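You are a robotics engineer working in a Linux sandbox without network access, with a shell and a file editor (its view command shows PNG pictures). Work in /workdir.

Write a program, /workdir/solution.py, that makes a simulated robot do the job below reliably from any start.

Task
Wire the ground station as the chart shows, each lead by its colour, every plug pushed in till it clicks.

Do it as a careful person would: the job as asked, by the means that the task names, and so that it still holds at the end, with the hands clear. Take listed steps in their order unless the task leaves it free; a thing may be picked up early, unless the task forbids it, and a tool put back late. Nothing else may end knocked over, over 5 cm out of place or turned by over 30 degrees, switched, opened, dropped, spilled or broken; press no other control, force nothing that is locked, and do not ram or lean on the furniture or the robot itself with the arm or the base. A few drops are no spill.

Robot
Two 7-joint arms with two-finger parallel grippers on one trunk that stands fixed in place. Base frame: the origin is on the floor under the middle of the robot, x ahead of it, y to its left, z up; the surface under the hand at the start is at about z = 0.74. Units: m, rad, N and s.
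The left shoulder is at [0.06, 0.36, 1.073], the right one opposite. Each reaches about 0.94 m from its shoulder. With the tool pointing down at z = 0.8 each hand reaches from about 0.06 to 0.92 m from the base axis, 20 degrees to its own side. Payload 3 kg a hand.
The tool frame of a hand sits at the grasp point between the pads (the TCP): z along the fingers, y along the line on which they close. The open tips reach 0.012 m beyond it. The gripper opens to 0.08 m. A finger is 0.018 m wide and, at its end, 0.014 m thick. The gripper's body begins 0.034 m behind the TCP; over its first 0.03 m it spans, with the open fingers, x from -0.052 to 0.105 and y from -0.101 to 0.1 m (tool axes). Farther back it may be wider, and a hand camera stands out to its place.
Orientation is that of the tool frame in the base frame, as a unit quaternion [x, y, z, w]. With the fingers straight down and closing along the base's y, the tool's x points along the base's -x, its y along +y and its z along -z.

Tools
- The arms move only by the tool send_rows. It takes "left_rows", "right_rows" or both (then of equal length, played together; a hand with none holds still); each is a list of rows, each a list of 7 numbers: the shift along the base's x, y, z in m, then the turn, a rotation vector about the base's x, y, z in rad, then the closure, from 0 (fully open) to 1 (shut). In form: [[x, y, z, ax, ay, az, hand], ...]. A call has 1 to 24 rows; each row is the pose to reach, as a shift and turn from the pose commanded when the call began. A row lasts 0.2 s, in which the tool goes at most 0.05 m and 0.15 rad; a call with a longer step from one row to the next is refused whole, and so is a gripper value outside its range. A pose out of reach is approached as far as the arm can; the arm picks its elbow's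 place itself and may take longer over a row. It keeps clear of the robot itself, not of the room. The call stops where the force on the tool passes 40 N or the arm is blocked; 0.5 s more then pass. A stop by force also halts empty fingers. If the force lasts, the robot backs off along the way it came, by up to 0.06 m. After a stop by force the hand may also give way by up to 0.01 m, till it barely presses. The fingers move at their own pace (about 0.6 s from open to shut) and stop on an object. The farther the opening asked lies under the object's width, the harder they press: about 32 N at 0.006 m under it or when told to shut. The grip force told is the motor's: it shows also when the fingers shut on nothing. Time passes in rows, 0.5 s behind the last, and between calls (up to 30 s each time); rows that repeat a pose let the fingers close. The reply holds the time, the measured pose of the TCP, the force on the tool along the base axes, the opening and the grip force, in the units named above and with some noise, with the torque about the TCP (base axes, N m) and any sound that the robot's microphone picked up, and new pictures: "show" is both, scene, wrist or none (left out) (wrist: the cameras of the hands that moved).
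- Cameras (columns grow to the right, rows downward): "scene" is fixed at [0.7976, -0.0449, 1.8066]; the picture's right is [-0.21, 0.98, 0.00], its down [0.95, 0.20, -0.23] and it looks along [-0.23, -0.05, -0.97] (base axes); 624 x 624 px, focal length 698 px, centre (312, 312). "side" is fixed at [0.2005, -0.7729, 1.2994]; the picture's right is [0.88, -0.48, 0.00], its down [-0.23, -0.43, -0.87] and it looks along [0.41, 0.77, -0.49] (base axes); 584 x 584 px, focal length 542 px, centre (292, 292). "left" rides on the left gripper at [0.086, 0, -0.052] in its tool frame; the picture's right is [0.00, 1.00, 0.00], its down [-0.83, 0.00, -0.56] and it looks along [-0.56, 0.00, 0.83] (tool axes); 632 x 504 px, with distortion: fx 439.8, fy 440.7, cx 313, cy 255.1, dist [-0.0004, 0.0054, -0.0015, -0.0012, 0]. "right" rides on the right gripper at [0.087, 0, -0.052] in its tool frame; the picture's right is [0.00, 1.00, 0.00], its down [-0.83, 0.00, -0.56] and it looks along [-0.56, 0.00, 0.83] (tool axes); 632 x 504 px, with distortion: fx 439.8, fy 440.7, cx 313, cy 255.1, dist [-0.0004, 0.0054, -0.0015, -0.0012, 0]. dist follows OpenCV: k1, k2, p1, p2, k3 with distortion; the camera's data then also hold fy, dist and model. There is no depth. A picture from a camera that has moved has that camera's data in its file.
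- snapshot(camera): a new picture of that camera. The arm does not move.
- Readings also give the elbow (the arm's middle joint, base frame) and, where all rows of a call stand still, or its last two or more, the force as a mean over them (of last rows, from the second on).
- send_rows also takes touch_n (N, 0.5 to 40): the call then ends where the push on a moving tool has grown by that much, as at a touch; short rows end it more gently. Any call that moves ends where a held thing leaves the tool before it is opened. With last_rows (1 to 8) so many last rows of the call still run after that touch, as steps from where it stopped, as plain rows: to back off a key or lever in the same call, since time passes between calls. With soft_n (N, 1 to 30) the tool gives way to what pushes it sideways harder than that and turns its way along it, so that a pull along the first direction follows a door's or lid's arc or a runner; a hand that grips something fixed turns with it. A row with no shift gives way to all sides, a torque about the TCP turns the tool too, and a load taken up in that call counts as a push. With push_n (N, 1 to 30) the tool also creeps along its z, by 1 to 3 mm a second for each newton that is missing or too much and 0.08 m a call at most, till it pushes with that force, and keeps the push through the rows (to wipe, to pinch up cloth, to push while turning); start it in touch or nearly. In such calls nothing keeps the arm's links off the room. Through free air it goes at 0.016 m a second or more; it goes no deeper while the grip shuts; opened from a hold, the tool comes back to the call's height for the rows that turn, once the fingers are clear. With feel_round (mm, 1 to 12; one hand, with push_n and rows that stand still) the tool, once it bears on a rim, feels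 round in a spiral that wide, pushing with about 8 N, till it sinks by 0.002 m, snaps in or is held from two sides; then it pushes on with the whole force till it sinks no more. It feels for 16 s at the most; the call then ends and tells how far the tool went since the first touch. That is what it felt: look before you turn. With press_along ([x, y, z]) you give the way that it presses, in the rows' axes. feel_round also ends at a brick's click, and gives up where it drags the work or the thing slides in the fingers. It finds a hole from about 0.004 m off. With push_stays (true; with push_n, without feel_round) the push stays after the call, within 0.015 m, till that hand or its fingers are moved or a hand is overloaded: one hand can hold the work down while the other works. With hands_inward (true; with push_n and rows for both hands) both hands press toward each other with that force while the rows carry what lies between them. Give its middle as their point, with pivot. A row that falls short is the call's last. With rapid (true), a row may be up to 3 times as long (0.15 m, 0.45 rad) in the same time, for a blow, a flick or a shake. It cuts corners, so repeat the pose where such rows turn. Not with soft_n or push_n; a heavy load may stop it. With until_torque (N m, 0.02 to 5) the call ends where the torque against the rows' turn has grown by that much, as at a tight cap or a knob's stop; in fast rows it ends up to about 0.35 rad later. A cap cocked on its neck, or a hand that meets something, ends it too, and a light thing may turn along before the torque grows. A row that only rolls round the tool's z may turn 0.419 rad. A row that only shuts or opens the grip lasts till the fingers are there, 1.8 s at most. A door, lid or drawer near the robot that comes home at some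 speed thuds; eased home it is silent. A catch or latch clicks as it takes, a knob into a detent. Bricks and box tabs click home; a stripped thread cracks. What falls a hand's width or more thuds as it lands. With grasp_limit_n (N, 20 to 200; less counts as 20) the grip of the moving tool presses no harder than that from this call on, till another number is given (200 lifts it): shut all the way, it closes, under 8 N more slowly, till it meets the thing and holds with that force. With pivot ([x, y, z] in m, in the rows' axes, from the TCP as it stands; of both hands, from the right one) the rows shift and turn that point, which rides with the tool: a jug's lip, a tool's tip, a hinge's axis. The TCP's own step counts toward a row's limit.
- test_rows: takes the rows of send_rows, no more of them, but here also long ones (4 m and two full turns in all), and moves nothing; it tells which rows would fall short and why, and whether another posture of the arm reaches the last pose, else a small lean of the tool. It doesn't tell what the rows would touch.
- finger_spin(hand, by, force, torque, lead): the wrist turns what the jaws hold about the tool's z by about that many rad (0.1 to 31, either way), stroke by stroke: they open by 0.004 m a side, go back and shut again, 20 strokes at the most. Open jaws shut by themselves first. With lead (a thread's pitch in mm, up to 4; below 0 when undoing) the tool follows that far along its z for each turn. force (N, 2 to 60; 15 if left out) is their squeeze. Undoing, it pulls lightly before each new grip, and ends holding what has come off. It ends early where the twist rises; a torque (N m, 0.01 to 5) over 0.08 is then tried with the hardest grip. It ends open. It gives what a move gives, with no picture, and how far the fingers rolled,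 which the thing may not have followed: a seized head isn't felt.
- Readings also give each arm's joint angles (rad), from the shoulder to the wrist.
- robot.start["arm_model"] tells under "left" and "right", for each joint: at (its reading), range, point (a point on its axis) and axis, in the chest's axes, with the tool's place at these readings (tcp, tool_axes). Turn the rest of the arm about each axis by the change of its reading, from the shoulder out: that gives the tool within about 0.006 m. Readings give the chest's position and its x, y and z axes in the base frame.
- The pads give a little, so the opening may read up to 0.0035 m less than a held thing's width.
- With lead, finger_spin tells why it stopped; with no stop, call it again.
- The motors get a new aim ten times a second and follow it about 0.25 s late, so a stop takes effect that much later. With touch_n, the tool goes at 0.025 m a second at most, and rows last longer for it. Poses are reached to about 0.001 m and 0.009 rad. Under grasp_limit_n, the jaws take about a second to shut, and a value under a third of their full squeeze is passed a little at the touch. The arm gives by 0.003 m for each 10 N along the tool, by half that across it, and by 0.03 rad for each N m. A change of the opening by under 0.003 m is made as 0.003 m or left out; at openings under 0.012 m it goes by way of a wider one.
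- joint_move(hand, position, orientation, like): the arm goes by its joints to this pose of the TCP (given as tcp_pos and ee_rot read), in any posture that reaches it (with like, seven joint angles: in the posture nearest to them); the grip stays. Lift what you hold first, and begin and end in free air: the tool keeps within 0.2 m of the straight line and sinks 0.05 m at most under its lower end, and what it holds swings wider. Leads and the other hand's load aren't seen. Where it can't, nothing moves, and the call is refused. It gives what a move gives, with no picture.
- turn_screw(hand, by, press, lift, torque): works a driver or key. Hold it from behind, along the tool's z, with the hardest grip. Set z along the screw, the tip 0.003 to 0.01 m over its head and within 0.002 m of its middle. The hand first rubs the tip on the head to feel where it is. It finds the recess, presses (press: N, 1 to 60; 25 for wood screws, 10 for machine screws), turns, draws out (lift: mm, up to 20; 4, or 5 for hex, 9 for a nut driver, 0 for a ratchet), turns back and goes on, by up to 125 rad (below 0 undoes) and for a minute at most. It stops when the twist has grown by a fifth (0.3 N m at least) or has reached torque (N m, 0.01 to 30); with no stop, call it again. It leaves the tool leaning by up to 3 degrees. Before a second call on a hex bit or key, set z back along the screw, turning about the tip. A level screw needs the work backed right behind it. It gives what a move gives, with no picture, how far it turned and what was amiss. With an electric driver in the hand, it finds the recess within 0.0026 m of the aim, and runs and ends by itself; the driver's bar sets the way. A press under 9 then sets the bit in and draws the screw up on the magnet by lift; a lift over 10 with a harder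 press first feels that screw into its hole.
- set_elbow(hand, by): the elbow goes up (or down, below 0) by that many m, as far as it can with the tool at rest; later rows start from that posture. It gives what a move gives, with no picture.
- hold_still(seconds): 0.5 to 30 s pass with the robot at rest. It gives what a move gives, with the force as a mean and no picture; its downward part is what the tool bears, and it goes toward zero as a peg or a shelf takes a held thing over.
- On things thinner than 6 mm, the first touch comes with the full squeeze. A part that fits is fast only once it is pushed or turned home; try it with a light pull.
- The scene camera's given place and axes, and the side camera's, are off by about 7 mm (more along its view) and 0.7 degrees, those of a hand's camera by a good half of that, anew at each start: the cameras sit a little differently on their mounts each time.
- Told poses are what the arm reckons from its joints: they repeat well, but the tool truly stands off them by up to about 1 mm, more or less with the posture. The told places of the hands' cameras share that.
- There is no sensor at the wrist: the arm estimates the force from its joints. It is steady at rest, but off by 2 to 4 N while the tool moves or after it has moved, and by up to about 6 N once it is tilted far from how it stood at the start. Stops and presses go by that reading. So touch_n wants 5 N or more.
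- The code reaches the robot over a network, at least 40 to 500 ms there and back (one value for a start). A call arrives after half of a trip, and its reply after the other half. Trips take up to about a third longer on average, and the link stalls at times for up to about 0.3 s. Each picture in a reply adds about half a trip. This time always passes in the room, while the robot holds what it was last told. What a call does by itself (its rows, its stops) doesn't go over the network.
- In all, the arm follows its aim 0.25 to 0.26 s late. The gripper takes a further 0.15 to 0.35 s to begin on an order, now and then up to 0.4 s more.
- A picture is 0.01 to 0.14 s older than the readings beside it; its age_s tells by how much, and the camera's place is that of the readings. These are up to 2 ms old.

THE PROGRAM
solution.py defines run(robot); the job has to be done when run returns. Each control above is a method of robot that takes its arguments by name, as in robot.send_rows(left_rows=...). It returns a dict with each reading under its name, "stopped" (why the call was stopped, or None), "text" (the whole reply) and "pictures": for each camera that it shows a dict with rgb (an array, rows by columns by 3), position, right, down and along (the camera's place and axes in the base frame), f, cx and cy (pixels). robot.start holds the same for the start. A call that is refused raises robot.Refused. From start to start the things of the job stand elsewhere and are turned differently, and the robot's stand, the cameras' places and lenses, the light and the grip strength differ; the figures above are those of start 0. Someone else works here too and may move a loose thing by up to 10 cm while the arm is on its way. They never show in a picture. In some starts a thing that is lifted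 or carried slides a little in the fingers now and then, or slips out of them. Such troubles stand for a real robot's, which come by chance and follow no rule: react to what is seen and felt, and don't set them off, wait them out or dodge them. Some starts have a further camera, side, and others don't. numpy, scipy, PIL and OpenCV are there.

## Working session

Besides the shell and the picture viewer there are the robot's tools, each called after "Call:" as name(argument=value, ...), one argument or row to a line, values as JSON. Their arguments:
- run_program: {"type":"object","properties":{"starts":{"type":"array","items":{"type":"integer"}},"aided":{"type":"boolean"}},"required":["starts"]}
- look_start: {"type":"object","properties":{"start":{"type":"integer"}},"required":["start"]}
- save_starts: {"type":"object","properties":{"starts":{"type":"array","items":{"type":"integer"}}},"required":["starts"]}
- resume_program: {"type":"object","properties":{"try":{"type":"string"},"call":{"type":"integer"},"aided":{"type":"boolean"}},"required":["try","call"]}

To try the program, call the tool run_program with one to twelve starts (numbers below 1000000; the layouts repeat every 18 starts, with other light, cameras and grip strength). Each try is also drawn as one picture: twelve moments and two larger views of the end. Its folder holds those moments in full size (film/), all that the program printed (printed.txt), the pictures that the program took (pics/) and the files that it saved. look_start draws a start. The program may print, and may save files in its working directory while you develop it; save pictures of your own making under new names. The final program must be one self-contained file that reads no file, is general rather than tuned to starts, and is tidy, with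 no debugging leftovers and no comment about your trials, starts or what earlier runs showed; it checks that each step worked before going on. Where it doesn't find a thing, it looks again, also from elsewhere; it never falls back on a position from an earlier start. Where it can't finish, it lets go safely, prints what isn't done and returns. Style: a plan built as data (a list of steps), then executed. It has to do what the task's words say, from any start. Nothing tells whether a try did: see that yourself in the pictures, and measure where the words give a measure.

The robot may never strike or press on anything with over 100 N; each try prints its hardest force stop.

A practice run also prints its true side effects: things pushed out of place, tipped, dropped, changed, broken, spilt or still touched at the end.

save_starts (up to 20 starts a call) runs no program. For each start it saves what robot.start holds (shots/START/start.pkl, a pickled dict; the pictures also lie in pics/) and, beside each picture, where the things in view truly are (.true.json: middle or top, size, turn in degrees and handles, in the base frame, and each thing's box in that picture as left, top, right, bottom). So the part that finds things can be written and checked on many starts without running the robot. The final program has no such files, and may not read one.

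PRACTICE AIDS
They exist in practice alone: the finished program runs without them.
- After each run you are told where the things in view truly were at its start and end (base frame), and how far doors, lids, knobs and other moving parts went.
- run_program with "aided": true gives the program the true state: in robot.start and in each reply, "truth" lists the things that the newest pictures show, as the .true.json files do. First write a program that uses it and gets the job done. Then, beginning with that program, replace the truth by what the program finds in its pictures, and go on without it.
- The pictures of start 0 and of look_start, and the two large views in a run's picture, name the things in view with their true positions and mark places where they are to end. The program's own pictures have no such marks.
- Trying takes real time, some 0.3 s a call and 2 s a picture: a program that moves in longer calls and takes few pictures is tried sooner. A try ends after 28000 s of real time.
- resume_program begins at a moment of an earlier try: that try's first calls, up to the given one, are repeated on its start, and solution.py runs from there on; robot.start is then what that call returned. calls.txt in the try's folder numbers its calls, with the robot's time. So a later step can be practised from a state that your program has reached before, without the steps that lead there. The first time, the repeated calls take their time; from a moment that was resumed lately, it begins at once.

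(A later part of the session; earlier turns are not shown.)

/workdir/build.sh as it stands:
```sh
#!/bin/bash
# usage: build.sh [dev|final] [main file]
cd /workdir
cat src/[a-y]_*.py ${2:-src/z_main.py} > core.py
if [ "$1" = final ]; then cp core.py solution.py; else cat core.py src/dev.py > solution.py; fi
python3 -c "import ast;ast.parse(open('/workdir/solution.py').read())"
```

```bash
cd /workdir && cat src/h_order.py src/m_arms.py src/z_main.py src/dev.py
```

```text
# ---------------------------------------------------------------- the order of the work

# Where a plug may be laid down, as (u, v, yaw).
PARKING = grid(np.arange(-0.22, -0.09, 0.02), np.arange(-0.47, 0.48, 0.013), [0.0])


def mates(wiring):
    """For each socket, the one that takes the other end of the same lead."""
    return {socket: other for socket, other in itertools.permutations(wiring, 2) if wiring[socket] == wiring[other]}


def loop(socket, other):
    """Where the cable from one socket to another comes to lie, as (u, v)."""
    span, t = other.v - socket.v, np.linspace(0, 1, 80)
    depth = np.sqrt(max(0.58 - 3.2 * span ** 2, 0))
    return np.column_stack([-0.04 - depth * t * (1 - t), socket.v + span * t * t * (3 - 2 * t)])


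def enclosed(spots, cable):
    """Whether these spots lie inside a loop."""
    us, vs = cable[np.argsort(cable[:, 1])].T
    return spots[:, 0] > np.interp(spots[:, 1], vs, us, np.inf, np.inf)


def cramping(spots):
    """A cost for plugs at these spots lying too near the station for the hand to be turned to them."""
    u, _, yaw = spots.T
    return np.interp(u + 0.104 * np.sin(np.clip(np.abs(yaw) - deg(12), 0, np.pi / 2)), [-0.048, -0.032], [0, 4])


def burial(spots, cable):
    """A cost for the plug at the beginning of a loop, and its half of the loop, being in the way at these spots."""
    half = cable[:len(cable) // 2]
    nearness = np.exp(-(np.linalg.norm(spots[:, None, :2] - half, axis=2) / 0.025) ** 2)
    beside = np.interp(np.abs(spots[:, 1] - cable[0, 1]), [0.045, 0.065], [1, 0])
    return ((nearness * np.interp(half[:, 0], [-0.17, -0.07], [1.5, 2.5])).max(axis=1)
            + beside * np.interp(spots[:, 0], [-0.075, -0.05], [0, 4]))


def dragged(spots, socket):
    """Where plugs at these spots are drawn to, and how they turn, when their other end goes into a socket."""
    anchor = np.array([-0.12, socket.v])
    way = spots[:, :2] - anchor
    length = np.linalg.norm(way, axis=1)
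    return np.column_stack([anchor + way * (0.38 / np.maximum(length, 0.38))[:, None],
                            np.maximum(np.abs(spots[:, 2]), np.interp(length, [0.28, 0.38], [0, deg(70)]))])


class Layout:
    """How the loose leads lie, and what it would cost to bring each plug to its socket.

    A plug that is carried over a cable which lies on its own lead hooks the two together, and they pull
    at each other the more, the farther apart they belong. So leads go from the top down, and a plug that
    would be buried or fenced in by an earlier lead is drawn back first.
    """

    def __init__(self, scene, plugs, wiring):
        self.wiring, self.mate = wiring, mates(wiring)
        self.spots = {socket: np.array([*scene.station.to_local(plug[:3])[:2], wrap(plug[3] - scene.station.yaw)])
                      for socket, plug in plugs.items()}
        self.courses = {colour: cKDTree(scene.course(colour)) for colour in {wiring[socket] for socket in plugs}}
        self.stacked = {pair for pair in itertools.permutations(self.courses, 2) if scene.lies_over(*pair)}

    def in_the_way(self, colour, starts, ends):
        """Whether a lead lies on the straight ways between these points."""
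        ways = starts + np.linspace(0.1, 1, 40)[:, None, None] * (ends - starts)
        return self.courses[colour].query(ways)[0].min(axis=0) < 0.007

    def hooking(self, socket, end):
        """A cost for a socket's lead being hooked to the cable that comes out of another socket."""
        low, high = sorted([socket.v, self.mate[socket].v])
        return 0.8 + 25 * max(low - end.v, end.v - high, 0)

    def crossing(self, socket, v):
        """A cost for a socket's plug being brought to v, if that isn't well on its own side of the other plug."""
        other = self.mate[socket]
        lead = (v - self.spots[other][1]) * np.sign(socket.v - other.v) if other in self.spots else 1.0
        return np.interp(lead, [0.0, 0.05], [3, 0])

    def hardship(self, socket, parked):
        """The cost of wiring a socket as a function of those filled by then: from each parking spot, or as it lies."""
        colour, other = self.wiring[socket], self.mate[socket]
        first = PARKING if parked else self.spots[socket][None]
        tables = []
        for spots in (first, dragged(first, other)):
            empty, filled = dict.fromkeys(SOCKETS, 0.0), {}
            for end, upper in self.wiring.items():
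                cable = loop(end, self.mate[end])
                filled[end] = burial(spots, cable)
                if upper != colour:
                    under = enclosed(spots, cable) | (not parked and self.courses[colour].query(cable)[0].min() < 0.007)
                    filled[end] += self.hooking(socket, end) * under * ((spots[:, 1] - end.v) * (socket.v - end.v) < 0)
                if (upper, colour) in self.stacked:
                    hooked = self.in_the_way(upper, spots[:, :2], np.array([-0.06, socket.v]))
                    empty[end] = 0.4 + hooked * (1 + min(self.hooking(socket, leg) for leg in (end, self.mate[end])) / 2)
            tables.append((cramping(spots), empty, filled))

        def cost(done):
            cramped, empty, filled = tables[other in done]
            return cramped + sum(filled[end] if end in done else empty[end] for end in SOCKETS)

        return cost

    def parking(self, socket):
        """The cost of bringing a socket's plug to each parking spot."""
        colour, spot = self.wiring[socket], self.spots[socket][:2]
        cost = 5 * np.linalg.norm(PARKING[:, :2] - spot, axis=1) + self.crossing(socket, PARKING[:, 1])
        for other, course in self.courses.items():
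            if other != colour:
                cost += 2.5 * np.exp(-(course.query(PARKING[:, :2])[0] / 0.025) ** 2)
                if (colour, other) not in self.stacked:
                    cost += (4 if (other, colour) in self.stacked else 2) * self.in_the_way(other, spot, PARKING[:, :2])
        return cost

    def order(self, filled, drawn_back):
        """The empty sockets in the best order, each with whether to draw its plug back first."""
        staying, parked = ({socket: self.hardship(socket, flag) for socket in self.spots} for flag in (False, True))
        drawing = {socket: 0.8 + 2 * drawn_back[socket] + self.parking(socket) for socket in self.spots}

        def effort(socket, done):
            other = self.mate[socket]
            cost = 0.8 * sum(self.mate[end] not in done for end in done - {other})
            if socket not in self.spots:
                return cost + 0.2 * (len(SOCKETS) - len(done)), False
            stay, draw = staying[socket](done)[0], (drawing[socket] + parked[socket](done)).min()
            return cost + min(stay, draw) + (other not in done) * self.crossing(socket, socket.v), draw < stay

        @functools.cache
        def best(done):
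            choices = []
            for socket in SOCKETS:
                if socket not in done:
                    (cost, draw_back), (later, rest) = effort(socket, done), best(done | {socket})
                    choices.append((cost + later, ((socket, draw_back), *rest)))
            return min(choices, key=lambda choice: choice[0], default=(0.0, ()))

        return best(frozenset(filled))[1]


# ---------------------------------------------------------------- arms

class Arms:
    """Moves the two hands along paths of poses and keeps the newest readings."""

    ROW_TIME, ROW_TURN, CALL_ROWS = 0.2, 0.11, 24

    def __init__(self, robot):
        self.robot = robot
        self.reply = robot.start
        self.mount = {hand: np.zeros(6) for hand in HANDS}
        self.closure = {hand: 1 - min(self.opening(hand), OPEN) / OPEN for hand in HANDS}
        self.pose = {hand: np.zeros(5) for hand in HANDS}
        self.aim = {}
        for hand in HANDS:
            self.adopt_reading(hand, 0.0)

    def tcp(self, hand):
        return np.asarray(self.reply[f"{hand}_tcp_pos"], float)

    def axes(self, hand):
        return Rotation.from_quat(self.reply[f"{hand}_ee_rot"]).as_matrix()

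    def force(self, hand):
        return np.asarray(self.reply[f"{hand}_force"], float)

    def opening(self, hand):
        return self.reply[f"{hand}_width"]

    def heard_click(self):
        return any(sound in str(self.reply.get("heard")) for sound in ("snap", "click"))

    def view(self, hand):
        if hand not in self.reply.get("pictures", {}):
            self.reply = {**self.reply, "pictures": self.robot.snapshot(camera=hand)["pictures"]}
        return View(self.reply, hand, self.mount[hand])

    def reading(self, hand, near_yaw):
        """The measured pose, with its yaw in the turn nearest to the one given."""
        axes = self.axes(hand)
        yaw = near_yaw + wrap(np.arctan2(-axes[0, 1], axes[1, 1]) - near_yaw)
        return np.array([*self.tcp(hand), yaw, np.arctan2(axes[:, 2] @ heading(yaw), -axes[2, 2])])

    def adopt_reading(self, hand, near_yaw):
        self.pose[hand] = self.reading(hand, near_yaw)
        self.aim[hand] = self.axes(hand)

    def send(self, poses, **options):
        """Play one call of poses for each hand named; tell why it was stopped, if it was."""
        for hand, path in poses.items():
            options[f"{hand}_rows"] = [
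                [*map(float, pose[:3] - self.pose[hand][:3]),
                 *map(float, Rotation.from_matrix(tool_axes(*pose[3:]) @ self.aim[hand].T).as_rotvec()),
                 float(self.closure[hand])] for pose in path]
        self.reply = self.robot.send_rows(**options)
        # Rows count from the commanded pose. Where the hand isn't there, the reading is the better guess of it.
        for hand, path in poses.items():
            goal, axes = path[-1], tool_axes(*path[-1][3:])
            if (self.reply["stopped"] or np.linalg.norm(self.tcp(hand) - goal[:3]) > 0.0014
                    or Rotation.from_matrix(self.axes(hand) @ axes.T).magnitude() > 0.015):
                self.adopt_reading(hand, (self.pose[hand][3] + goal[3]) / 2)
            else:
                self.pose[hand], self.aim[hand] = goal.copy(), axes
        return self.reply["stopped"]

    def spread(self, hand, waypoints, speed):
        """The poses, one a row, that lead a hand through the waypoints."""
        poses, last = [], self.pose[hand]
        for goal in waypoints:
            change = goal - last
            count = int(np.ceil(max(np.linalg.norm(change[:3]) / (speed * self.ROW_TIME),
                                    np.linalg.norm(change[3:]) / self.ROW_TURN, 1e-6)))
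            poses += [last + change * (i + 1) / count for i in range(count)]
            last = goal
        return poses

    def move(self, paths, speed=0.2, look=False, rest=1, **options):
        """Lead each hand named through its waypoints; tell why that was stopped, if it was."""
        poses = {hand: self.spread(hand, waypoints, speed) for hand, waypoints in paths.items()}
        count = max(map(len, poses.values())) + rest
        poses = {hand: path + [path[-1]] * (count - len(path)) for hand, path in poses.items()}
        for first in range(0, count, self.CALL_ROWS):
            show = {"show": "wrist"} if look and first + self.CALL_ROWS >= count else {}
            stopped = self.send({hand: path[first:first + self.CALL_ROWS] for hand, path in poses.items()},
                                **show, **options)
            for hand, path in poses.items():
                miss = self.pose[hand] - path[:first + self.CALL_ROWS][-1]
                if np.linalg.norm(miss[:3]) > 0.008 or np.linalg.norm(miss[3:]) > 0.03:
                    stopped = stopped or "the hand fell short"
            if stopped:
                return stopped
        return None

    def feel(self, hand, waypoints, limit=10, look=False):
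        """Lead a hand slowly through waypoints, as far as it meets less than that force; tell whether it got through."""
        return not self.move({hand: waypoints}, speed=0.06, look=look, touch_n=limit)

    def set_opening(self, hand, opening):
        """Set the opening that the fingers go to during the next move."""
        self.closure[hand] = 1 - opening / OPEN

    def grip(self, hand, opening):
        """Bring the fingers to an opening, with the hand at rest."""
        self.set_opening(hand, opening)
        self.move({hand: [self.pose[hand]]}, rest=2)


# ---------------------------------------------------------------- the plan

Step = namedtuple("Step", "action arguments", defaults=[()])
SETTING_UP = (Step("locate_station"), Step("calibrate_cameras"), Step("study_chart"))
LOOK = Step("survey", (COLOURS,))
MOST_STEPS, MOST_FAILURES = 90, 3


def make_plan(job, failures):
    """The steps that fill every empty socket, from how the leads last lay, with the looks that check the work."""
    done = job.filled | set(job.loose)
    order = job.layout.order(done, job.drawn_back)
    clearing, wiring = [], []
    for socket, awkward in order:
        if awkward:
            clearing.append(Step("draw_back", (socket, frozenset(done))))
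        wiring += [Step("wire", (socket,))] + [LOOK] * (job.mate[socket] in done and socket != order[-1][0])
        done.add(socket)
    plan = [Step("reseat", (socket,)) for socket in job.loose] + clearing + [LOOK] * bool(clearing) + wiring
    plan = [step for step in plan if failures[step] < MOST_FAILURES]
    while plan and plan[0] == LOOK:
        del plan[0]
    return plan + [Step("inspect")]


def execute(job, step):
    """Carry out a step; tell whether it worked."""
    try:
        getattr(job, step.action)(*step.arguments)
    except (Trouble, job.arms.robot.Refused) as trouble:
        print(f"Step {step.action} failed: {trouble}")
        return False
    return True


def run(robot):
    job, failures = Job(robot), Counter()
    plan = [LOOK] if all(execute(job, step) for step in SETTING_UP) else []
    for _ in range(MOST_STEPS):
        if not plan:
            break
        step = plan.pop(0)
        if not execute(job, step):
            failures[step] += 1
            plan = [LOOK] if failures[step] <= MOST_FAILURES else []
        elif step == LOOK:
            # Leads move one another, so the rest of the plan is made anew from each look at the table.
            plan = make_plan(job, failures)
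    job.withdraw()
    missing = [socket.name for socket in SOCKETS if socket not in job.filled]
    print("Not wired: " + ", ".join(missing) if missing else "All plugs are in.")



import pickle as _pickle, time as _time, builtins as _b, traceback as _tb
_real_run = run
class _Logged:
    def __init__(s, robot):
        s._r = robot; s.start = robot.start; s.Refused = robot.Refused
        s.log = [("start", {}, s.pack(robot.start))]
    def pack(s, rep):
        rep = dict(rep)
        if "pictures" in rep:
            rep["pictures"] = {c: {**v, "rgb": cv2.imencode(".png", np.asarray(v["rgb"]))[1]} for c, v in rep["pictures"].items()}
        return rep
    def __getattr__(s, name):
        f = getattr(s._r, name)
        def call(**kw):
            rep = f(**kw)
            s.log.append((name, kw, s.pack(rep)))
            if rep.get("stopped") or rep.get("heard"):
                print("   <", str(rep.get("stopped"))[:150], rep.get("heard"))
            for h in HANDS:
                if np.linalg.norm(rep.get(h + "_force", 0)) > 12: print("   F", h, rep[h + "_force"])
            return rep
        return call
_events = []
def _fmt(job, x):
    st = job.station.get("left")
    if isinstance(x, Socket): return f"#{SOCKETS.index(x)}{job.wiring.get(x, '')}"
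    if isinstance(x, Grip): return f"G({x.cost:.1f} {x.hand} {_fmt(job, x.pose)} off{x.offset*1000:.0f} {'D' if x.direct else 'shift'}{' crowded' if x.crowded else ''}{' side' if np.linalg.norm((x.entry - x.pose)[:2]) > 0.01 else ''})"
    if isinstance(x, dict): return " ".join(_fmt(job, k) + _fmt(job, v) for k, v in x.items())
    if isinstance(x, np.ndarray) and x.shape == (5,):
        l = st.to_local(x[:3]) * 1000
        return f"[{l[0]:.1f} {l[1]:.1f} {l[2]:.1f} {np.degrees(x[3]):.0f}° {np.degrees(x[4]):.1f}°]"
    if isinstance(x, (tuple, list, set, frozenset)): return "(" + " ".join(filter(None, (_fmt(job, y) for y in x))) + ")"
    if isinstance(x, Scene) or callable(x): return ""
    if isinstance(x, float): return f"{x:.4f}"
    return str(x)
def _wrap(name, r):
    f = getattr(Job, name)
    def g(job, *a, **k):
        c0 = len(r.log)
        if name in ("wire", "draw_back", "reseat"): print(name.upper(), _fmt(job, a[0]))
        out = f(job, *a, **k)
        if name == "survey": out_, out = out, dict(job.plugs)
        if name not in ("wire", "draw_back", "reseat"): print(" ", name, "->", _fmt(job, out))
        plain = lambda xs: [tuple(x) if isinstance(x, (Grip, Socket)) else {SOCKETS.index(k): v for k, v in x.items()} if isinstance(x, dict) else [SOCKETS.index(k) for k in x] if isinstance(x, (set, frozenset, list)) and all(isinstance(k, Socket) for k in x) else x for x in xs if not (isinstance(x, Scene) or callable(x))]
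        _events.append((name, c0, len(r.log), plain(a), plain(out if type(out) is tuple else [out]),
                        {h: (job.arms.mount[h], job.station[h].origin, job.station[h].yaw) for h in job.station}, [SOCKETS.index(s) for s in job.filled]))
        return out_ if name == "survey" else out
    setattr(Job, name, g)
def run(robot):
    r = _Logged(robot)
    out = open("trace.txt", "w")
    lines = []
    def p(*a, **k):
        _b.print(f"[{len(r.log)-1} {r.log[-1][2].get('time_s')}]", *a, file=out, flush=True)
        lines.append(" ".join(map(str, a)))
    globals()["print"] = p
    np.set_printoptions(precision=4, suppress=True, linewidth=200)
    for name in _TRACED:
        if hasattr(Job, name): _wrap(name, r)
    t = _time.time()
    try:
        _real_run(r)
    except BaseException:
        p(_tb.format_exc()); raise
    finally:
        _pickle.dump(r.log, open("log.pkl", "wb")); _pickle.dump(_events, open("events.pkl", "wb"))
        _b.print(f"real {_time.time()-t:.0f}s cpu {_time.process_time():.0f}s;", lines[-1][:200] if lines else "", "| robot", r.log[-1][2].get("time_s"))
_TRACED = "wire draw_back reseat survey choose_grip look_closely take free_spot shift carry measure_held put_back push_home inspect".split()
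_fit = fit_raised_plug
def fit_raised_plug(view, colour, guess, spread):
    p, s = _fit(view, colour, guess, spread)
    if spread is HELD: print("    held", ((p - guess) * [1e3, 1e3, 1e3, 57, 57]).round(1), round(s, 3))
    return p, s
_plan = make_plan
def make_plan(job, failures):
    plan = _plan(job, failures)
    print("PLAN", " ".join(a[0] + ">" + b[0] for a, b in job.layout.stacked), "|", " ".join(s.action[0].replace("w", "") + (_fmt(job, s.arguments[0])[1:3] if s.arguments else "") for s in plan if s != LOOK))
    return plan
```

```bash
cd /workdir && cat src/p_job.py; cat tr.py; cat top.py; cat vz.py
```

```text
# ---------------------------------------------------------------- the job

class Job:
    """The robot at the station, with what it has learnt and done so far."""

    CLEAR_HEIGHT = 0.080    # of the tool, with a held plug above the ones that are in
    STAND_OFF = 0.045       # of a plug from its seat, where it is measured in the fingers
    PUSHES = (24.0, 27.0, 30.0)

    def __init__(self, robot):
        self.arms = Arms(robot)
        self.station = {}
        self.wiring, self.mate = {}, {}
        self.filled = set()
        self.loose, self.plugs = {}, {}
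        self.layout = None
        self.drawn_back = Counter()
        self.failed_grips = []
        self.shifts = 0

    # ---- getting to know the station

    def look_both(self, poses):
        """Both hands' views from these poses."""
        self.arms.move({hand: [poses[hand]] for hand in HANDS}, look=True)
        return {hand: self.arms.view(hand) for hand in HANDS}

    def mirrored(self, u, v, w, yaw=0, pitch=0, shift=0.0):
        """A pose for each hand, on its own side of the station; angles in degrees."""
        return {hand: self.station[hand].pose(u, shift + v * SIDE[hand], w, deg(yaw) * SIDE[hand], deg(pitch))
                for hand in HANDS}

    def locate_station(self):
        for x, y, pitch in ((0.50, 0.20, -3), (0.45, 0.17, 12), (0.45, 0.28, -15), (0.55, 0.30, 10)):
            views = self.look_both({hand: np.array([x, y * SIDE[hand], 1.08, 0, deg(pitch)]) for hand in HANDS})
            if station := find_station(list(views.values())):
                self.station = {hand: station for hand in HANDS}
                return
        raise Trouble("the station wasn't found")

    def calibrate_cameras(self):
        views, fits = [], dict.fromkeys(HANDS)
        for places in (((-0.12, 0.16, 0.30, 0, 28), (-0.10, 0.16, 0.17, -28, 18), (-0.10, 0.17, 0.17, 28, 18),
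                        (-0.07, 0.20, 0.14, 0, 10)),
                       ((-0.08, 0.17, 0.14, 0, 10, -0.09), (-0.08, 0.17, 0.14, 0, 10, 0.09))):
            views += [self.look_both(self.mirrored(*where)) for where in places]
            fits = {hand: fits[hand] or calibrate([pair[hand] for pair in views], self.station[hand]) for hand in HANDS}
            if all(fits.values()):
                for hand in HANDS:
                    self.arms.mount[hand], self.station[hand] = fits[hand]
                return
        raise Trouble("the sockets weren't seen well enough")

    def study_chart(self):
        views = []
        for where in ((-0.12, 0.16, 0.31, 0, 34), (-0.10, 0.18, 0.28, -15, 38), (-0.08, 0.16, 0.30, 0, 36, 0.08),
                      (-0.08, 0.16, 0.30, 0, 36, -0.08)):
            views += self.look_both(self.mirrored(*where)).values()
            if wiring := read_chart(views, self.station["left"]):
                self.wiring, self.mate = wiring, mates(wiring)
                return
        raise Trouble("the chart couldn't be read")

    # ---- finding a plug

    def sight(self, view):
        return Sight(view, self.station[view.hand], [*self.filled, *self.loose])

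    def survey(self, needed):
        """Look at the table from above and find the loose plugs; from more places if a needed colour's are missing."""
        empty = [socket for socket in SOCKETS if socket not in {*self.filled, *self.loose}]
        sights, self.plugs = [], {}
        for hand in HANDS:
            self.arms.set_opening(hand, GRIP_OPENING)
        for where in ((-0.165, 0.21, 0.36, 0, -22), (-0.06, 0.38, 0.30, 0, -10), (-0.13, 0.19, 0.24, 0, -18, 0.12),
                      (-0.13, 0.19, 0.24, 0, -18, -0.12)):
            sights += [self.sight(view) for view in self.look_both(self.mirrored(*where)).values()]
            scene, complete = Scene(sights, self.station["left"]), True
            for socket in empty:
                wanted = 1 + (self.mate[socket] in empty)
                found = [plug for plug, _ in scene.plugs(self.wiring[socket])[:wanted]]
                complete &= len(found) == wanted or self.wiring[socket] not in needed
                if found:
                    self.plugs[socket] = self.plug_for(socket, found)
            if complete:
                break
        self.layout = Layout(scene, self.plugs, self.wiring)
        return scene

    def plug_for(self, socket, plugs):
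        """Of a lead's loose plugs, the one that goes to this socket without crossing the other."""
        left = np.cross(UP, heading(self.station["left"].yaw) + 0.5 * sum(heading(plug[3]) for plug in plugs))
        return max(plugs, key=lambda plug: plug[:3] @ left * (socket.v - self.mate[socket].v))

    def look_closely(self, scene, colour, plug, hand):
        """The scene with a close view of a plug added, and the plug in it; None if it has gone."""
        station, boxes = self.station[hand], obstacles(self.filled)
        middle = place(plug, [-0.012, 0, 0])
        poses = [moved(np.array([*middle[:2], station.origin[2] + height, yaw, deg(3)]), -0.013)
                 for turn in deg([0, 180, 30, -30, 150, -150, 60, -60, 90, -90]) for height in (0.085, 0.125, 0.165)
                 for yaw in [turn_for(hand, plug[3] + turn)]]
        pose = next((pose for pose in poses if strain(hand, pose) < np.inf and clearance(station, boxes, pose) > 0.008),
                    self.arms.pose[hand])
        if self.approach(hand, pose, look=True):
            return None
        sight = self.sight(self.arms.view(hand))
        near = [found for found, _ in sight.plugs(colour) if np.linalg.norm(found[:2] - plug[:2]) < 0.012]
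        return (Scene([sight, *scene.sights], station), near[0]) if near else None

    def approach(self, hand, pose, look=False):
        """Bring a hand to a pose from above while the other gets out of its way; tell why that was stopped."""
        idle = HANDS[hand == "left"]
        over = raised(pose, max(self.station[hand].origin[2] + 0.18 - pose[2], 0))
        return self.arms.move({hand: [over, pose], idle: [PARKED[idle]]}, look=look)

    # ---- taking hold and letting go

    def can_seat(self, hand, socket, pitch=deg(3)):
        """The cost of a hand's reaching a socket; infinite if it can't."""
        return strain(hand, seat(self.station[hand], socket) + [0, 0, 0.009, 0, pitch])

    def choose_grip(self, scene, socket, plug, hands, to_seat):
        """The best grip on a plug or its tail for one of these hands, and the test for other leads around it."""
        colour, boxes = self.wiring[socket], obstacles(self.filled)
        tail = scene.tail(colour, plug)
        taken = scene.clutter(colour, plug, tail)
        plug = np.array([*plug[:4], 0.0])
        options = []
        for hand in hands:
            for cost, offset, pose, opening, facing in grip_poses(self.station[hand], plug, tail):
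                pose[3] = turn_for(hand, pose[3])
                seating = self.can_seat(hand, socket, pose[4]) if facing and to_seat else np.inf
                cost += strain(hand, pose) + 0.15 * abs(pose[3]) + min(seating, 2.0 + self.shifts)
                cost += 30 * max(-0.15 - SIDE[hand] * plug[1], 0)
                cost += sum(3 * np.exp(-np.linalg.norm((pose - failed) / [0.02, 0.02, 0.01, 1, 1]))
                            for failed in self.failed_grips)
                options.append(Grip(cost, hand, plug, offset, pose, pose, opening, seating < np.inf, False))
        best = None
        for grip in sorted((grip for grip in options if grip.cost < np.inf), key=lambda grip: grip.cost):
            station = self.station[grip.hand]
            if best and grip.cost >= best.cost:
                break
            for extra, entry in crowding(taken, station, grip):
                if ((not best or grip.cost + extra < best.cost)
                        and all(clearance(station, boxes, pose) > 0.003 for pose in (grip.pose, entry))):
                    best = grip._replace(cost=grip.cost + extra, entry=entry, crowded=extra > 0.5)
        if not best:
            raise Trouble(f"the {colour} plug can't be got at")
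        return best, taken

    def above(self, hand, pose, height):
        """A pose brought to this height over the table."""
        return np.array([*pose[:2], self.station[hand].origin[2] + height, *pose[3:]])

    def take(self, grip):
        """Come down with shut fingers, part them over a grip and take hold. Gives the grip as it was made, or None."""
        arms, hand = self.arms, grip.hand
        arms.set_opening(hand, 0.0)
        over = self.above(hand, grip.entry, self.CLEAR_HEIGHT)
        if arms.move({hand: [raised(over, max(arms.pose[hand][2] - over[2], 0)), over]}, speed=0.1):
            return None
        hover = raised(grip.pose, grip.entry[2] - grip.pose[2])
        if not arms.feel(hand, [grip.entry, hover]):
            arms.feel(hand, [raised(hover, arms.pose[hand][2] + 0.003 - hover[2])])
        arms.grip(hand, grip.opening)
        arms.feel(hand, [raised(grip.pose, height) for height in np.linspace(0.004, 0, 5)], limit=7)
        pose = arms.pose[hand]
        if np.linalg.norm((pose - grip.pose)[:2]) > 0.003 or pose[2] - grip.plug[2] > FINGER_TIP + 0.0025:
            return None
        arms.grip(hand, 0.0)
        return grip._replace(pose=pose) if self.holds(grip) else None

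    def holds(self, grip):
        low, high = (0.0095, 0.0132) if grip.offset < PLUG_HALF_LENGTH else (0.001, 0.005)
        return low < self.arms.opening(grip.hand) < high

    def let_go(self, hand, opening=GRIP_OPENING, wary=True):
        """Open the fingers and rise. If wary, feel for a cable that hangs on a finger, and give way to it."""
        arms = self.arms
        arms.grip(hand, opening)
        for limit in (8, 10, 14, 18):
            if arms.feel(hand, [self.above(hand, arms.pose[hand], 0.22 if wary else self.CLEAR_HEIGHT)], limit):
                break
            pull = arms.force(hand) * [1, 1, 0]
            goal = arms.pose[hand] + [*(0.03 * pull / max(np.linalg.norm(pull), 3)), 0, 0]
            if clearance(self.station[hand], obstacles(self.filled), goal) > 0.005:
                arms.feel(hand, [goal], limit)
        if not wary:
            arms.move({hand: [self.above(hand, arms.pose[hand], 0.14)]}, speed=0.12, rest=0)

    def fetch(self, socket, to_seat):
        """Look for a socket's plug and take hold of its lead. Gives the grip and the test for other leads, or None."""
        colour = self.wiring[socket]
        scene = self.survey([colour])
        if socket not in self.plugs:
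            raise Trouble(f"no loose {colour} plug was found")
        hand = self.choose_grip(scene, socket, self.plugs[socket], HANDS, to_seat)[0].hand
        if closer := self.look_closely(scene, colour, self.plugs[socket], hand):
            grip, taken = self.choose_grip(closer[0], socket, closer[1], [hand], to_seat)
            if made := self.take(grip):
                return made, taken
            self.failed_grips.append(grip.pose)
            self.let_go(hand, grip.opening)
        return None

    # ---- moving a plug to where it can be taken

    def free_spot(self, socket, grip, taken, earlier):
        """The hand pose that lays a held plug where it has room, facing the station, with those sockets filled."""
        hand, plug, station, boxes = grip.hand, grip.plug, self.station[grip.hand], obstacles(self.filled)
        rigid = grip.offset < 0.06
        turns = wrap(station.yaw + deg(np.array([-20, 0, 20])) - plug[3]) if rigid else [0.0]
        hardships = self.layout.parking(socket) + self.layout.hardship(socket, parked=True)(earlier)
        options = []
        for turn, (spot, hard) in itertools.product(turns, zip(PARKING[:, :2], hardships)):
            goal = np.array([*station.to_base([*spot, PLUG_HALF_WIDTH]), plug[3] + turn, 0.0])
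            pose = grip.pose + [0, 0, 0, turn, 0]
            pose[:2] = goal[:2] + Frame(np.zeros(3), turn).to_base(grip.pose[:3] - plug[:3])[:2]
            regrip = np.array([*goal[:2], goal[2] + 0.009, wrap(goal[3]), deg(3)])
            way = goal[:3] - plug[:3]
            cost = (strain(hand, pose) + min(strain(other, regrip) + self.can_seat(other, socket) for other in HANDS)
                    + np.linalg.norm(way) + 0.5 * abs(turn) + abs(spot[1] - socket.v)
                    + 60 * max(0.04 - np.linalg.norm(way), 0) + hard)
            if not rigid:
                cost += 30 * abs(way @ np.cross(UP, heading(plug[3]))) + 60 * max(way @ heading(plug[3]) + 0.04, 0)
            if self.mate[socket] in self.filled:
                anchor = place(seat(station, self.mate[socket]), [BOOT_END, 0, 0])
                cost += 100 * max(np.linalg.norm(place(goal, [BOOT_END, 0, 0]) - anchor) - 0.33, 0)
            options.append((cost, pose, goal, regrip))
        best = (np.inf, grip.pose)
        around = grid(np.linspace(-0.03, 0.03, 16), np.linspace(-0.036, 0.036, 25), [-0.002])
        for cost, pose, goal, regrip in sorted(options, key=lambda option: option[0]):
            if cost >= best[0]:
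                break
            cost += 30 * taken(place(goal, around)).mean()
            if (cost < best[0] and min(clearance(station, boxes, pose), clearance(station, boxes, regrip)) > 0.008
                    and all(clearance(station, boxes, passed) > 0.002
                            for passed in self.arms.spread(hand, self.shift_path(hand, pose), 0.15))):
                best = (cost, pose)
        return best[1]

    def shift_path(self, hand, goal):
        """Waypoints that lift a held lead a little, draw it away from the station and bring it over a goal."""
        start, back = self.arms.pose[hand], -heading(self.station[hand].yaw)
        up = raised(start, max(goal[2] + 0.018 - start[2], 0))
        return [up, up + [*(max((goal - start)[:3] @ back, 0) * back), 0, 0], raised(goal, up[2] - goal[2])]

    def shift(self, socket, grip, taken, earlier):
        """Draw a held plug out from where it lies, lay it down in the open and let go; tell whether it got there."""
        arms, hand = self.arms, grip.hand
        self.shifts += 1
        goal = self.free_spot(socket, grip, taken, earlier)
        arrived = arms.feel(hand, self.shift_path(hand, goal)) and self.holds(grip)
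        down = raised(arms.pose[hand], goal[2] - arms.pose[hand][2])
        arms.feel(hand, [raised(down, height) for height in np.linspace(0.004, 0.001, 4)], limit=7)
        self.let_go(hand, grip.opening, wary=bool(self.filled))
        return arrived

    def draw_back(self, socket, earlier):
        """Move a plug out of the way of the leads that go into those sockets first."""
        self.shifts = 0
        self.drawn_back[socket] += 1
        for _ in range(3):
            if (hold := self.fetch(socket, to_seat=False)) and self.shift(socket, *hold, earlier):
                return
        raise Trouble(f"the {self.wiring[socket]} plug couldn't be drawn back")

    # ---- seating a plug

    def ready_pose(self, socket, grip):
        """The hand pose that holds a plug in front of its socket."""
        return hand_pose_for(grip.pose, held_plug(grip, grip.pose), seat(self.station[grip.hand], socket, self.STAND_OFF))

    def carry(self, socket, grip):
        """Bring a held plug from the table to the front of its socket; tell whether it got there."""
        hand, station = grip.hand, self.station[grip.hand]
        ready = self.ready_pose(socket, grip)
        up = self.above(hand, self.arms.pose[hand], self.CLEAR_HEIGHT)
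        back = up - [*(max(station.to_local(up[:3])[0] + 0.06, 0) * heading(station.yaw)), 0, 0]
        return (self.arms.feel(hand, [up, back, self.above(hand, ready, self.CLEAR_HEIGHT), ready], look=True)
                and self.holds(grip))

    def measure_held(self, socket, grip):
        """The hand pose that takes the plug home as it now sits in the fingers, or None if there is none."""
        arms, hand, station = self.arms, grip.hand, self.station[grip.hand]
        pose = arms.reading(hand, station.yaw)
        plug, seen = fit_raised_plug(arms.view(hand), self.wiring[socket], held_plug(grip, pose), HELD)
        home = hand_pose_for(pose, plug, seat(station, socket))
        fits = seen > WELL_SEEN and abs(plug[4]) < deg(25) and strain(hand, moved(home, -0.005)) < np.inf
        return home if fits and clearance(station, obstacles(self.filled), home) > 0 else None

    def push_home(self, socket, grip):
        """Push a plug that is held in front of its socket in, till it clicks; then let go. Tell whether it did."""
        arms, hand = self.arms, grip.hand
        way, pin = heading(self.station[hand].yaw), PIN_LENGTH[socket.kind]
        for push in self.PUSHES:
            home = self.measure_held(socket, grip) if self.holds(grip) else None
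            if home is None:
                break
            ready = moved(home, -self.STAND_OFF)
            arms.feel(hand, [moved(home, -pin - 0.017), moved(home, -pin - 0.005)])
            arms.move({hand: [arms.pose[hand]]}, rest=3, push_n=push, feel_round=4, press_along=way.tolist())
            if arms.heard_click():
                self.filled.add(socket)
                self.let_go(hand, wary=grip.crowded)
                return True
            arms.feel(hand, [moved(arms.pose[hand], -0.02), ready], limit=25, look=True)
        return False

    def put_back(self, socket, grip, taken):
        """Lay down a plug that didn't go in, if it is still held, and let go."""
        if self.holds(grip):
            pose = np.array([*self.arms.pose[grip.hand][:2], grip.pose[2], self.arms.pose[grip.hand][3], grip.pose[4]])
            self.shift(socket, grip._replace(pose=pose, plug=held_plug(grip, pose)), taken, self.filled)
        else:
            self.let_go(grip.hand)

    def wire(self, socket):
        """Bring the plug that the chart asks for into a socket."""
        self.shifts = 0
        for _ in range(6):
            if not (hold := self.fetch(socket, to_seat=True)):
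                continue
            if not hold[0].direct:
                self.shift(socket, *hold, self.filled)
            elif self.carry(socket, hold[0]) and self.push_home(socket, hold[0]):
                return
            else:
                self.put_back(socket, *hold)
        raise Trouble(f"the {self.wiring[socket]} plug didn't go into {socket.name}")

    def reseat(self, socket):
        """Take a plug that stands loose in its socket and push it in anew."""
        hand, plug = self.loose.pop(socket)
        pose = raised(moved(plug, -0.002), 0.0085) + [0, 0, 0, 0, deg(3) - plug[4]]
        grip = Grip(0.0, hand, plug, 0.002, pose, raised(pose, 0.012), GRIP_OPENING, True, False)
        self.approach(hand, self.above(hand, pose, 0.14))
        if self.take(grip):
            self.arms.feel(hand, [moved(pose, -0.02), self.ready_pose(socket, grip)], limit=25, look=True)
            if self.push_home(socket, grip):
                return
        self.put_back(socket, grip._replace(pose=raised(pose, PLUG_HALF_WIDTH - SOCKET_HEIGHT),
                                            plug=raised(plug, PLUG_HALF_WIDTH - SOCKET_HEIGHT)),
                      lambda points: np.zeros(len(points)))
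        raise Trouble(f"the {self.wiring[socket]} plug didn't go back into {socket.name}")

    def inspect(self):
        """Look at every socket, and note those whose plug is missing or not home."""
        self.loose = {}
        self.arms.move({hand: [pose] for hand, pose in self.mirrored(-0.08, 0.2, 0.22).items()})
        for groups in ((SOCKETS[:3], SOCKETS[5:8]), (SOCKETS[3:5], SOCKETS[8:])):
            views = self.look_both({hand: self.station[hand].pose(-0.03, np.mean([s.v for s in group]), 0.12, 0, deg(5))
                                    for hand, group in zip(HANDS, groups)})
            for hand, group in zip(HANDS, groups):
                for socket in group:
                    home = seat(self.station[hand], socket)
                    plug, seen = fit_raised_plug(views[hand], self.wiring[socket], home, SEATED)
                    short = (home - plug)[:3] @ heading(home[3])
                    print("INSPECT", SOCKETS.index(socket), socket in self.filled, round(seen, 3), ((plug - home) * [1e3, 1e3, 1e3, 57, 57]).round(1))
                    if seen < WELL_SEEN or short > 0.002:
                        self.filled.discard(socket)
                    if seen > WELL_SEEN and socket not in self.filled:
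                        self.loose[socket] = (hand, plug)
        self.arms.move({hand: [raised(self.arms.pose[hand], 0.08)] for hand in HANDS})
        if len(self.filled) < len(SOCKETS):
            raise Trouble("not every plug is home")

    def withdraw(self):
        self.arms.move({hand: [raised(self.arms.pose[hand], max(TABLE_Z + 0.2 - self.arms.pose[hand][2], 0)), PARKED[hand]]
                        for hand in HANDS})
import sys,re,glob
def short(g):
    g=re.sub(r'\.\d(?=[ °\]])','',g); return g.replace('left','L').replace('right','R')
for name in sys.argv[1:]:
  name,*rng=name.split(':')
  for d in sorted(glob.glob(f'/workdir/runs/{name}')):
    L=open(d+'/trace.txt').read().split('\n')
    print('==',d.split('/')[-1]); blocks=[]; oks=[]
    def flush():
        if oks: print('  ok:',' '.join(oks)); oks.clear()
    for l in L:
        if re.search(r'\] (WIRE|DRAW_BACK|RESEAT|PLAN|INSPECT 0|Step|All|Not)',l) or not blocks: blocks.append([])
        blocks[-1].append(l)
    for b in blocks:
        t='\n'.join(b); n=int(re.match(r'\[(\d+)',b[0]).group(1))
        if rng and not int(rng[0])<=n<=int(rng[1]): continue
        stops=[l for l in b if ('  < ' in l and 'snap' not in l) or '   F ' in l]
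        if not rng and not stops and t.count('take ->')==1 and t.count('look_closely')==1 and ('push_home -> True' in t and t.count('measure_held')==1 or 'DRAW' in b[0] and 'shift -> True' in t):
            g=re.findall(r'take -> G\((.*)\)',t)[-1]
            oks.append(('d' if 'DRAW' in b[0] else '')+b[0].split()[-1][1:3]+('t' if int(re.search(r'off(\d+)',g).group(1))>14 else '')+('c' if 'crowded' in g else '')+('s' if 'side' in g else '')); continue
        if 'INSPECT' in b[0]:
            flush(); v=[l.split('INSPECT ')[1].replace('[',' ').split()[:4] for l in b if 'INSPECT' in l]
            print('  INSPECT',' '.join(f"{a[0]}:{a[3]}"+('' if a[1]=='True' else 'F')+('' if float(a[2])>0.07 else f'(q{a[2]})') for a in v)); continue
        if 'PLAN' not in b[0]: flush()
        for l in b:
            l=re.sub(r'stopped in row (\d+) \((\w)\w+ hand\): (the force on the tool )?',r'\2 row\1 ',l); l=re.sub(r'; the commanded pose.*?(\S+)$',r' \1',l); l=re.sub(r' +',' ',l)
            l=l.replace('changed by as much as was asked','touch').replace('it sank and bears again, or is held from two sides','sank')
            if 'inspect ->' in l or not l or ('survey' in l and len(l)>150): continue
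            if not rng and re.search(r'survey|look_closely -> \(|carry -> True|measure_held -> \[|PLAN|shift -> True|take -> G|snap',l): continue
            if not rng and 'choose_grip' in l and any('look_closely -> (' in m for m in b[b.index(next(x for x in b if x.startswith(l.split(']')[0]) and 'choose_grip' in x))+1:][:1]): continue
            print('   ',short(re.sub(r'^\[(\d+) [\d.]+\]',r'\1',l))[:150] if not rng else l[:170])
    flush()
from vz import *
def top(R,i,res=0.0013,w=0.012,us=(0.08,-0.36),vs=(0.48,-0.48)):
    U=np.arange(us[0],us[1],-res); V=np.arange(vs[0],vs[1],-res); G=grid(U,V,[w]).reshape(len(U),len(V),3)
    out=np.zeros((len(U),len(V),3),np.float32)
    for h in HANDS:
        if h not in R.L[i][2]['pictures']: continue
        v=R.view(i,h); im=v.sample(v.rgb,R.st[h].to_base(G))
        m=(im.sum(2)>0)&((G[...,1]*SIDE[h]>0)|(out.sum(2)==0))
        out[m]=im[m]
    out=np.clip(out*1.3,0,255).astype(np.uint8)
    for u in (-0.1,-0.2,-0.3): out[int((us[0]-u)/res),::6]=255
    return out
def surveys(R): return [e[1] for e in R.E if e[0]=='survey']
if __name__=='__main__':
    ims=[]
    for a in sys.argv[1:]:
        n,*idx=a.split(':'); R=Run(n); S=surveys(R)
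        for k in idx:
            i=S[int(k)] if int(k)<0 else min(S,key=lambda s:abs(s-int(k)))
            ims.append(label(top(R,i),f'{n} {i}'))
    mont(ims,2,'v/w.png')
from tl import *
from core import *
def overlay(S,c,plugs,centre=None,half=None,zoom=None,size=400):
    v=S.view
    if centre is None: centre=v.project(plugs[0][:3])
    if half is None: half=int(0.035*440/np.linalg.norm(plugs[0][:3]-v.position))
    z=size/(2*half)
    M=np.array([[-z,0,size/2+z*centre[0]],[0,-z,size/2+z*centre[1]]])
    im=cv2.warpAffine(v.rgb,M,(size,size),flags=cv2.INTER_CUBIC)
    m=cv2.warpAffine(S.masks[c].astype(np.uint8),M,(size,size),flags=cv2.INTER_NEAREST)
    im[cv2.morphologyEx(m,cv2.MORPH_GRADIENT,np.ones((2,2),np.uint8))>0]=(0,255,255)
    for p in plugs:
        for q in v.project(place(p,plug_outline(v,p))):
            cv2.circle(im,tuple(np.round(M@np.r_[q,1]).astype(int).tolist()),1,(255,0,255),-1)
    return im
WIRING=dict(zip(SOCKETS,[dict(r='red',y='yellow',g='green',w='white',b='blue')[c] for c in 'ryygwrgbwb']))
class Run:
    def __init__(s,d):
        if not d.startswith('/'): d=glob.glob(f'/workdir/runs/{d}')[0]
        s.d=d; s.L=pickle.load(open(d+'/log.pkl','rb')); s.E=pickle.load(open(d+'/events.pkl','rb'))
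        s.cal=s.E[-1][5]; s.st={h:Frame(c[1],c[2]) for h,c in s.cal.items()}
    def rep(s,i):
        r=dict(s.L[i][2]); r['pictures']={k:{**v,'rgb':cv2.imdecode(v['rgb'],1)} for k,v in r.get('pictures',{}).items()}; return r
    def view(s,i,h=None):
        r=s.rep(i); h=h or [k for k in r['pictures'] if k in HANDS][0]
        return View(r,h,s.cal[h][0])
    def filled(s,i):
        e=[e for e in s.E if e[2]<=i+1]; return [SOCKETS[k] for k in e[-1][6]] if e else []
    def sight(s,i,h=None):
        v=s.view(i,h); return Sight(v,s.st[v.hand],s.filled(i))
    def truth(s,i,c):
        out=[]
        for t in s.L[i][2].get('truth',[]):
            if t['name']==c+' plug':
                yaw=np.radians(t['yaw']+90); p=np.array(t['centre'])
                out.append(np.r_[p+heading(yaw)*(0.024-t['size'][2]/2),yaw,np.radians(90-t['tilt'])])
        return out
    def pics(s,idx,path='v/w.png',nc=3,scale=1):
        ims=[]
        for i in idx:
            for h,p in s.rep(i)['pictures'].items():
                im=p['rgb'][::-1,::-1] if h in HANDS else p['rgb']
                ims.append(label(cv2.resize(im,None,fx=scale,fy=scale,interpolation=cv2.INTER_AREA),f'{i} {h}'))
        mont(ims,nc,path)
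    def show(s,idx):
        for i in idx:
            n,kw,r=s.L[i]
            hs=[h for h in HANDS if h+'_rows' in kw] or ([kw['hand']] if 'hand' in kw else [])
            print(i,n,{k:(len(v) if 'rows' in k else v) for k,v in kw.items()},r.get('time_s'),(r.get('stopped') or '')[:90],r.get('heard') or '')
            for h in hs:
                R=Rotation.from_quat(r[h+'_ee_rot']).as_matrix(); yaw=np.arctan2(-R[0,1],R[1,1]); pitch=np.arctan2(R[:,2]@heading(yaw),-R[2,2])
                print('    ',h,(s.st[h].to_local(r[h+'_tcp_pos'])*1000).round(1),np.degrees([yaw,pitch]).round(1),'last row',np.round(kw.get(h+'_rows',[[0]])[-1],4),'F',r[h+'_force'],'w',r[h+'_width'],'q',r[h+'_joint angles'])
            extra=[k for k in r if k not in s.L[0][2] and not k.endswith('mean force') and 'allow' not in k and k not in('truth','heard')]
            if extra: print('    ',{k:r[k] for k in extra})
            odd=[l for l in r['text'].split('\n') if l.split(':')[0] not in r and 'allow' not in l]
            if odd: print('    TEXT',odd)
```

```bash
cd /workdir && ./build.sh dev && ls runs
```

```text
002_start0
003_start0
004_start0
005_start1
005_start10
005_start13
005_start15
005_start17
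005_start2
005_start3
005_start4
005_start7
005_start9
006_start0
006_start3
007_start0
007_start15
007_start3
007_start9
008_start1
008_start2
008_start3
008_start4
008_start5
008_start6
008_start7
008_start8
```

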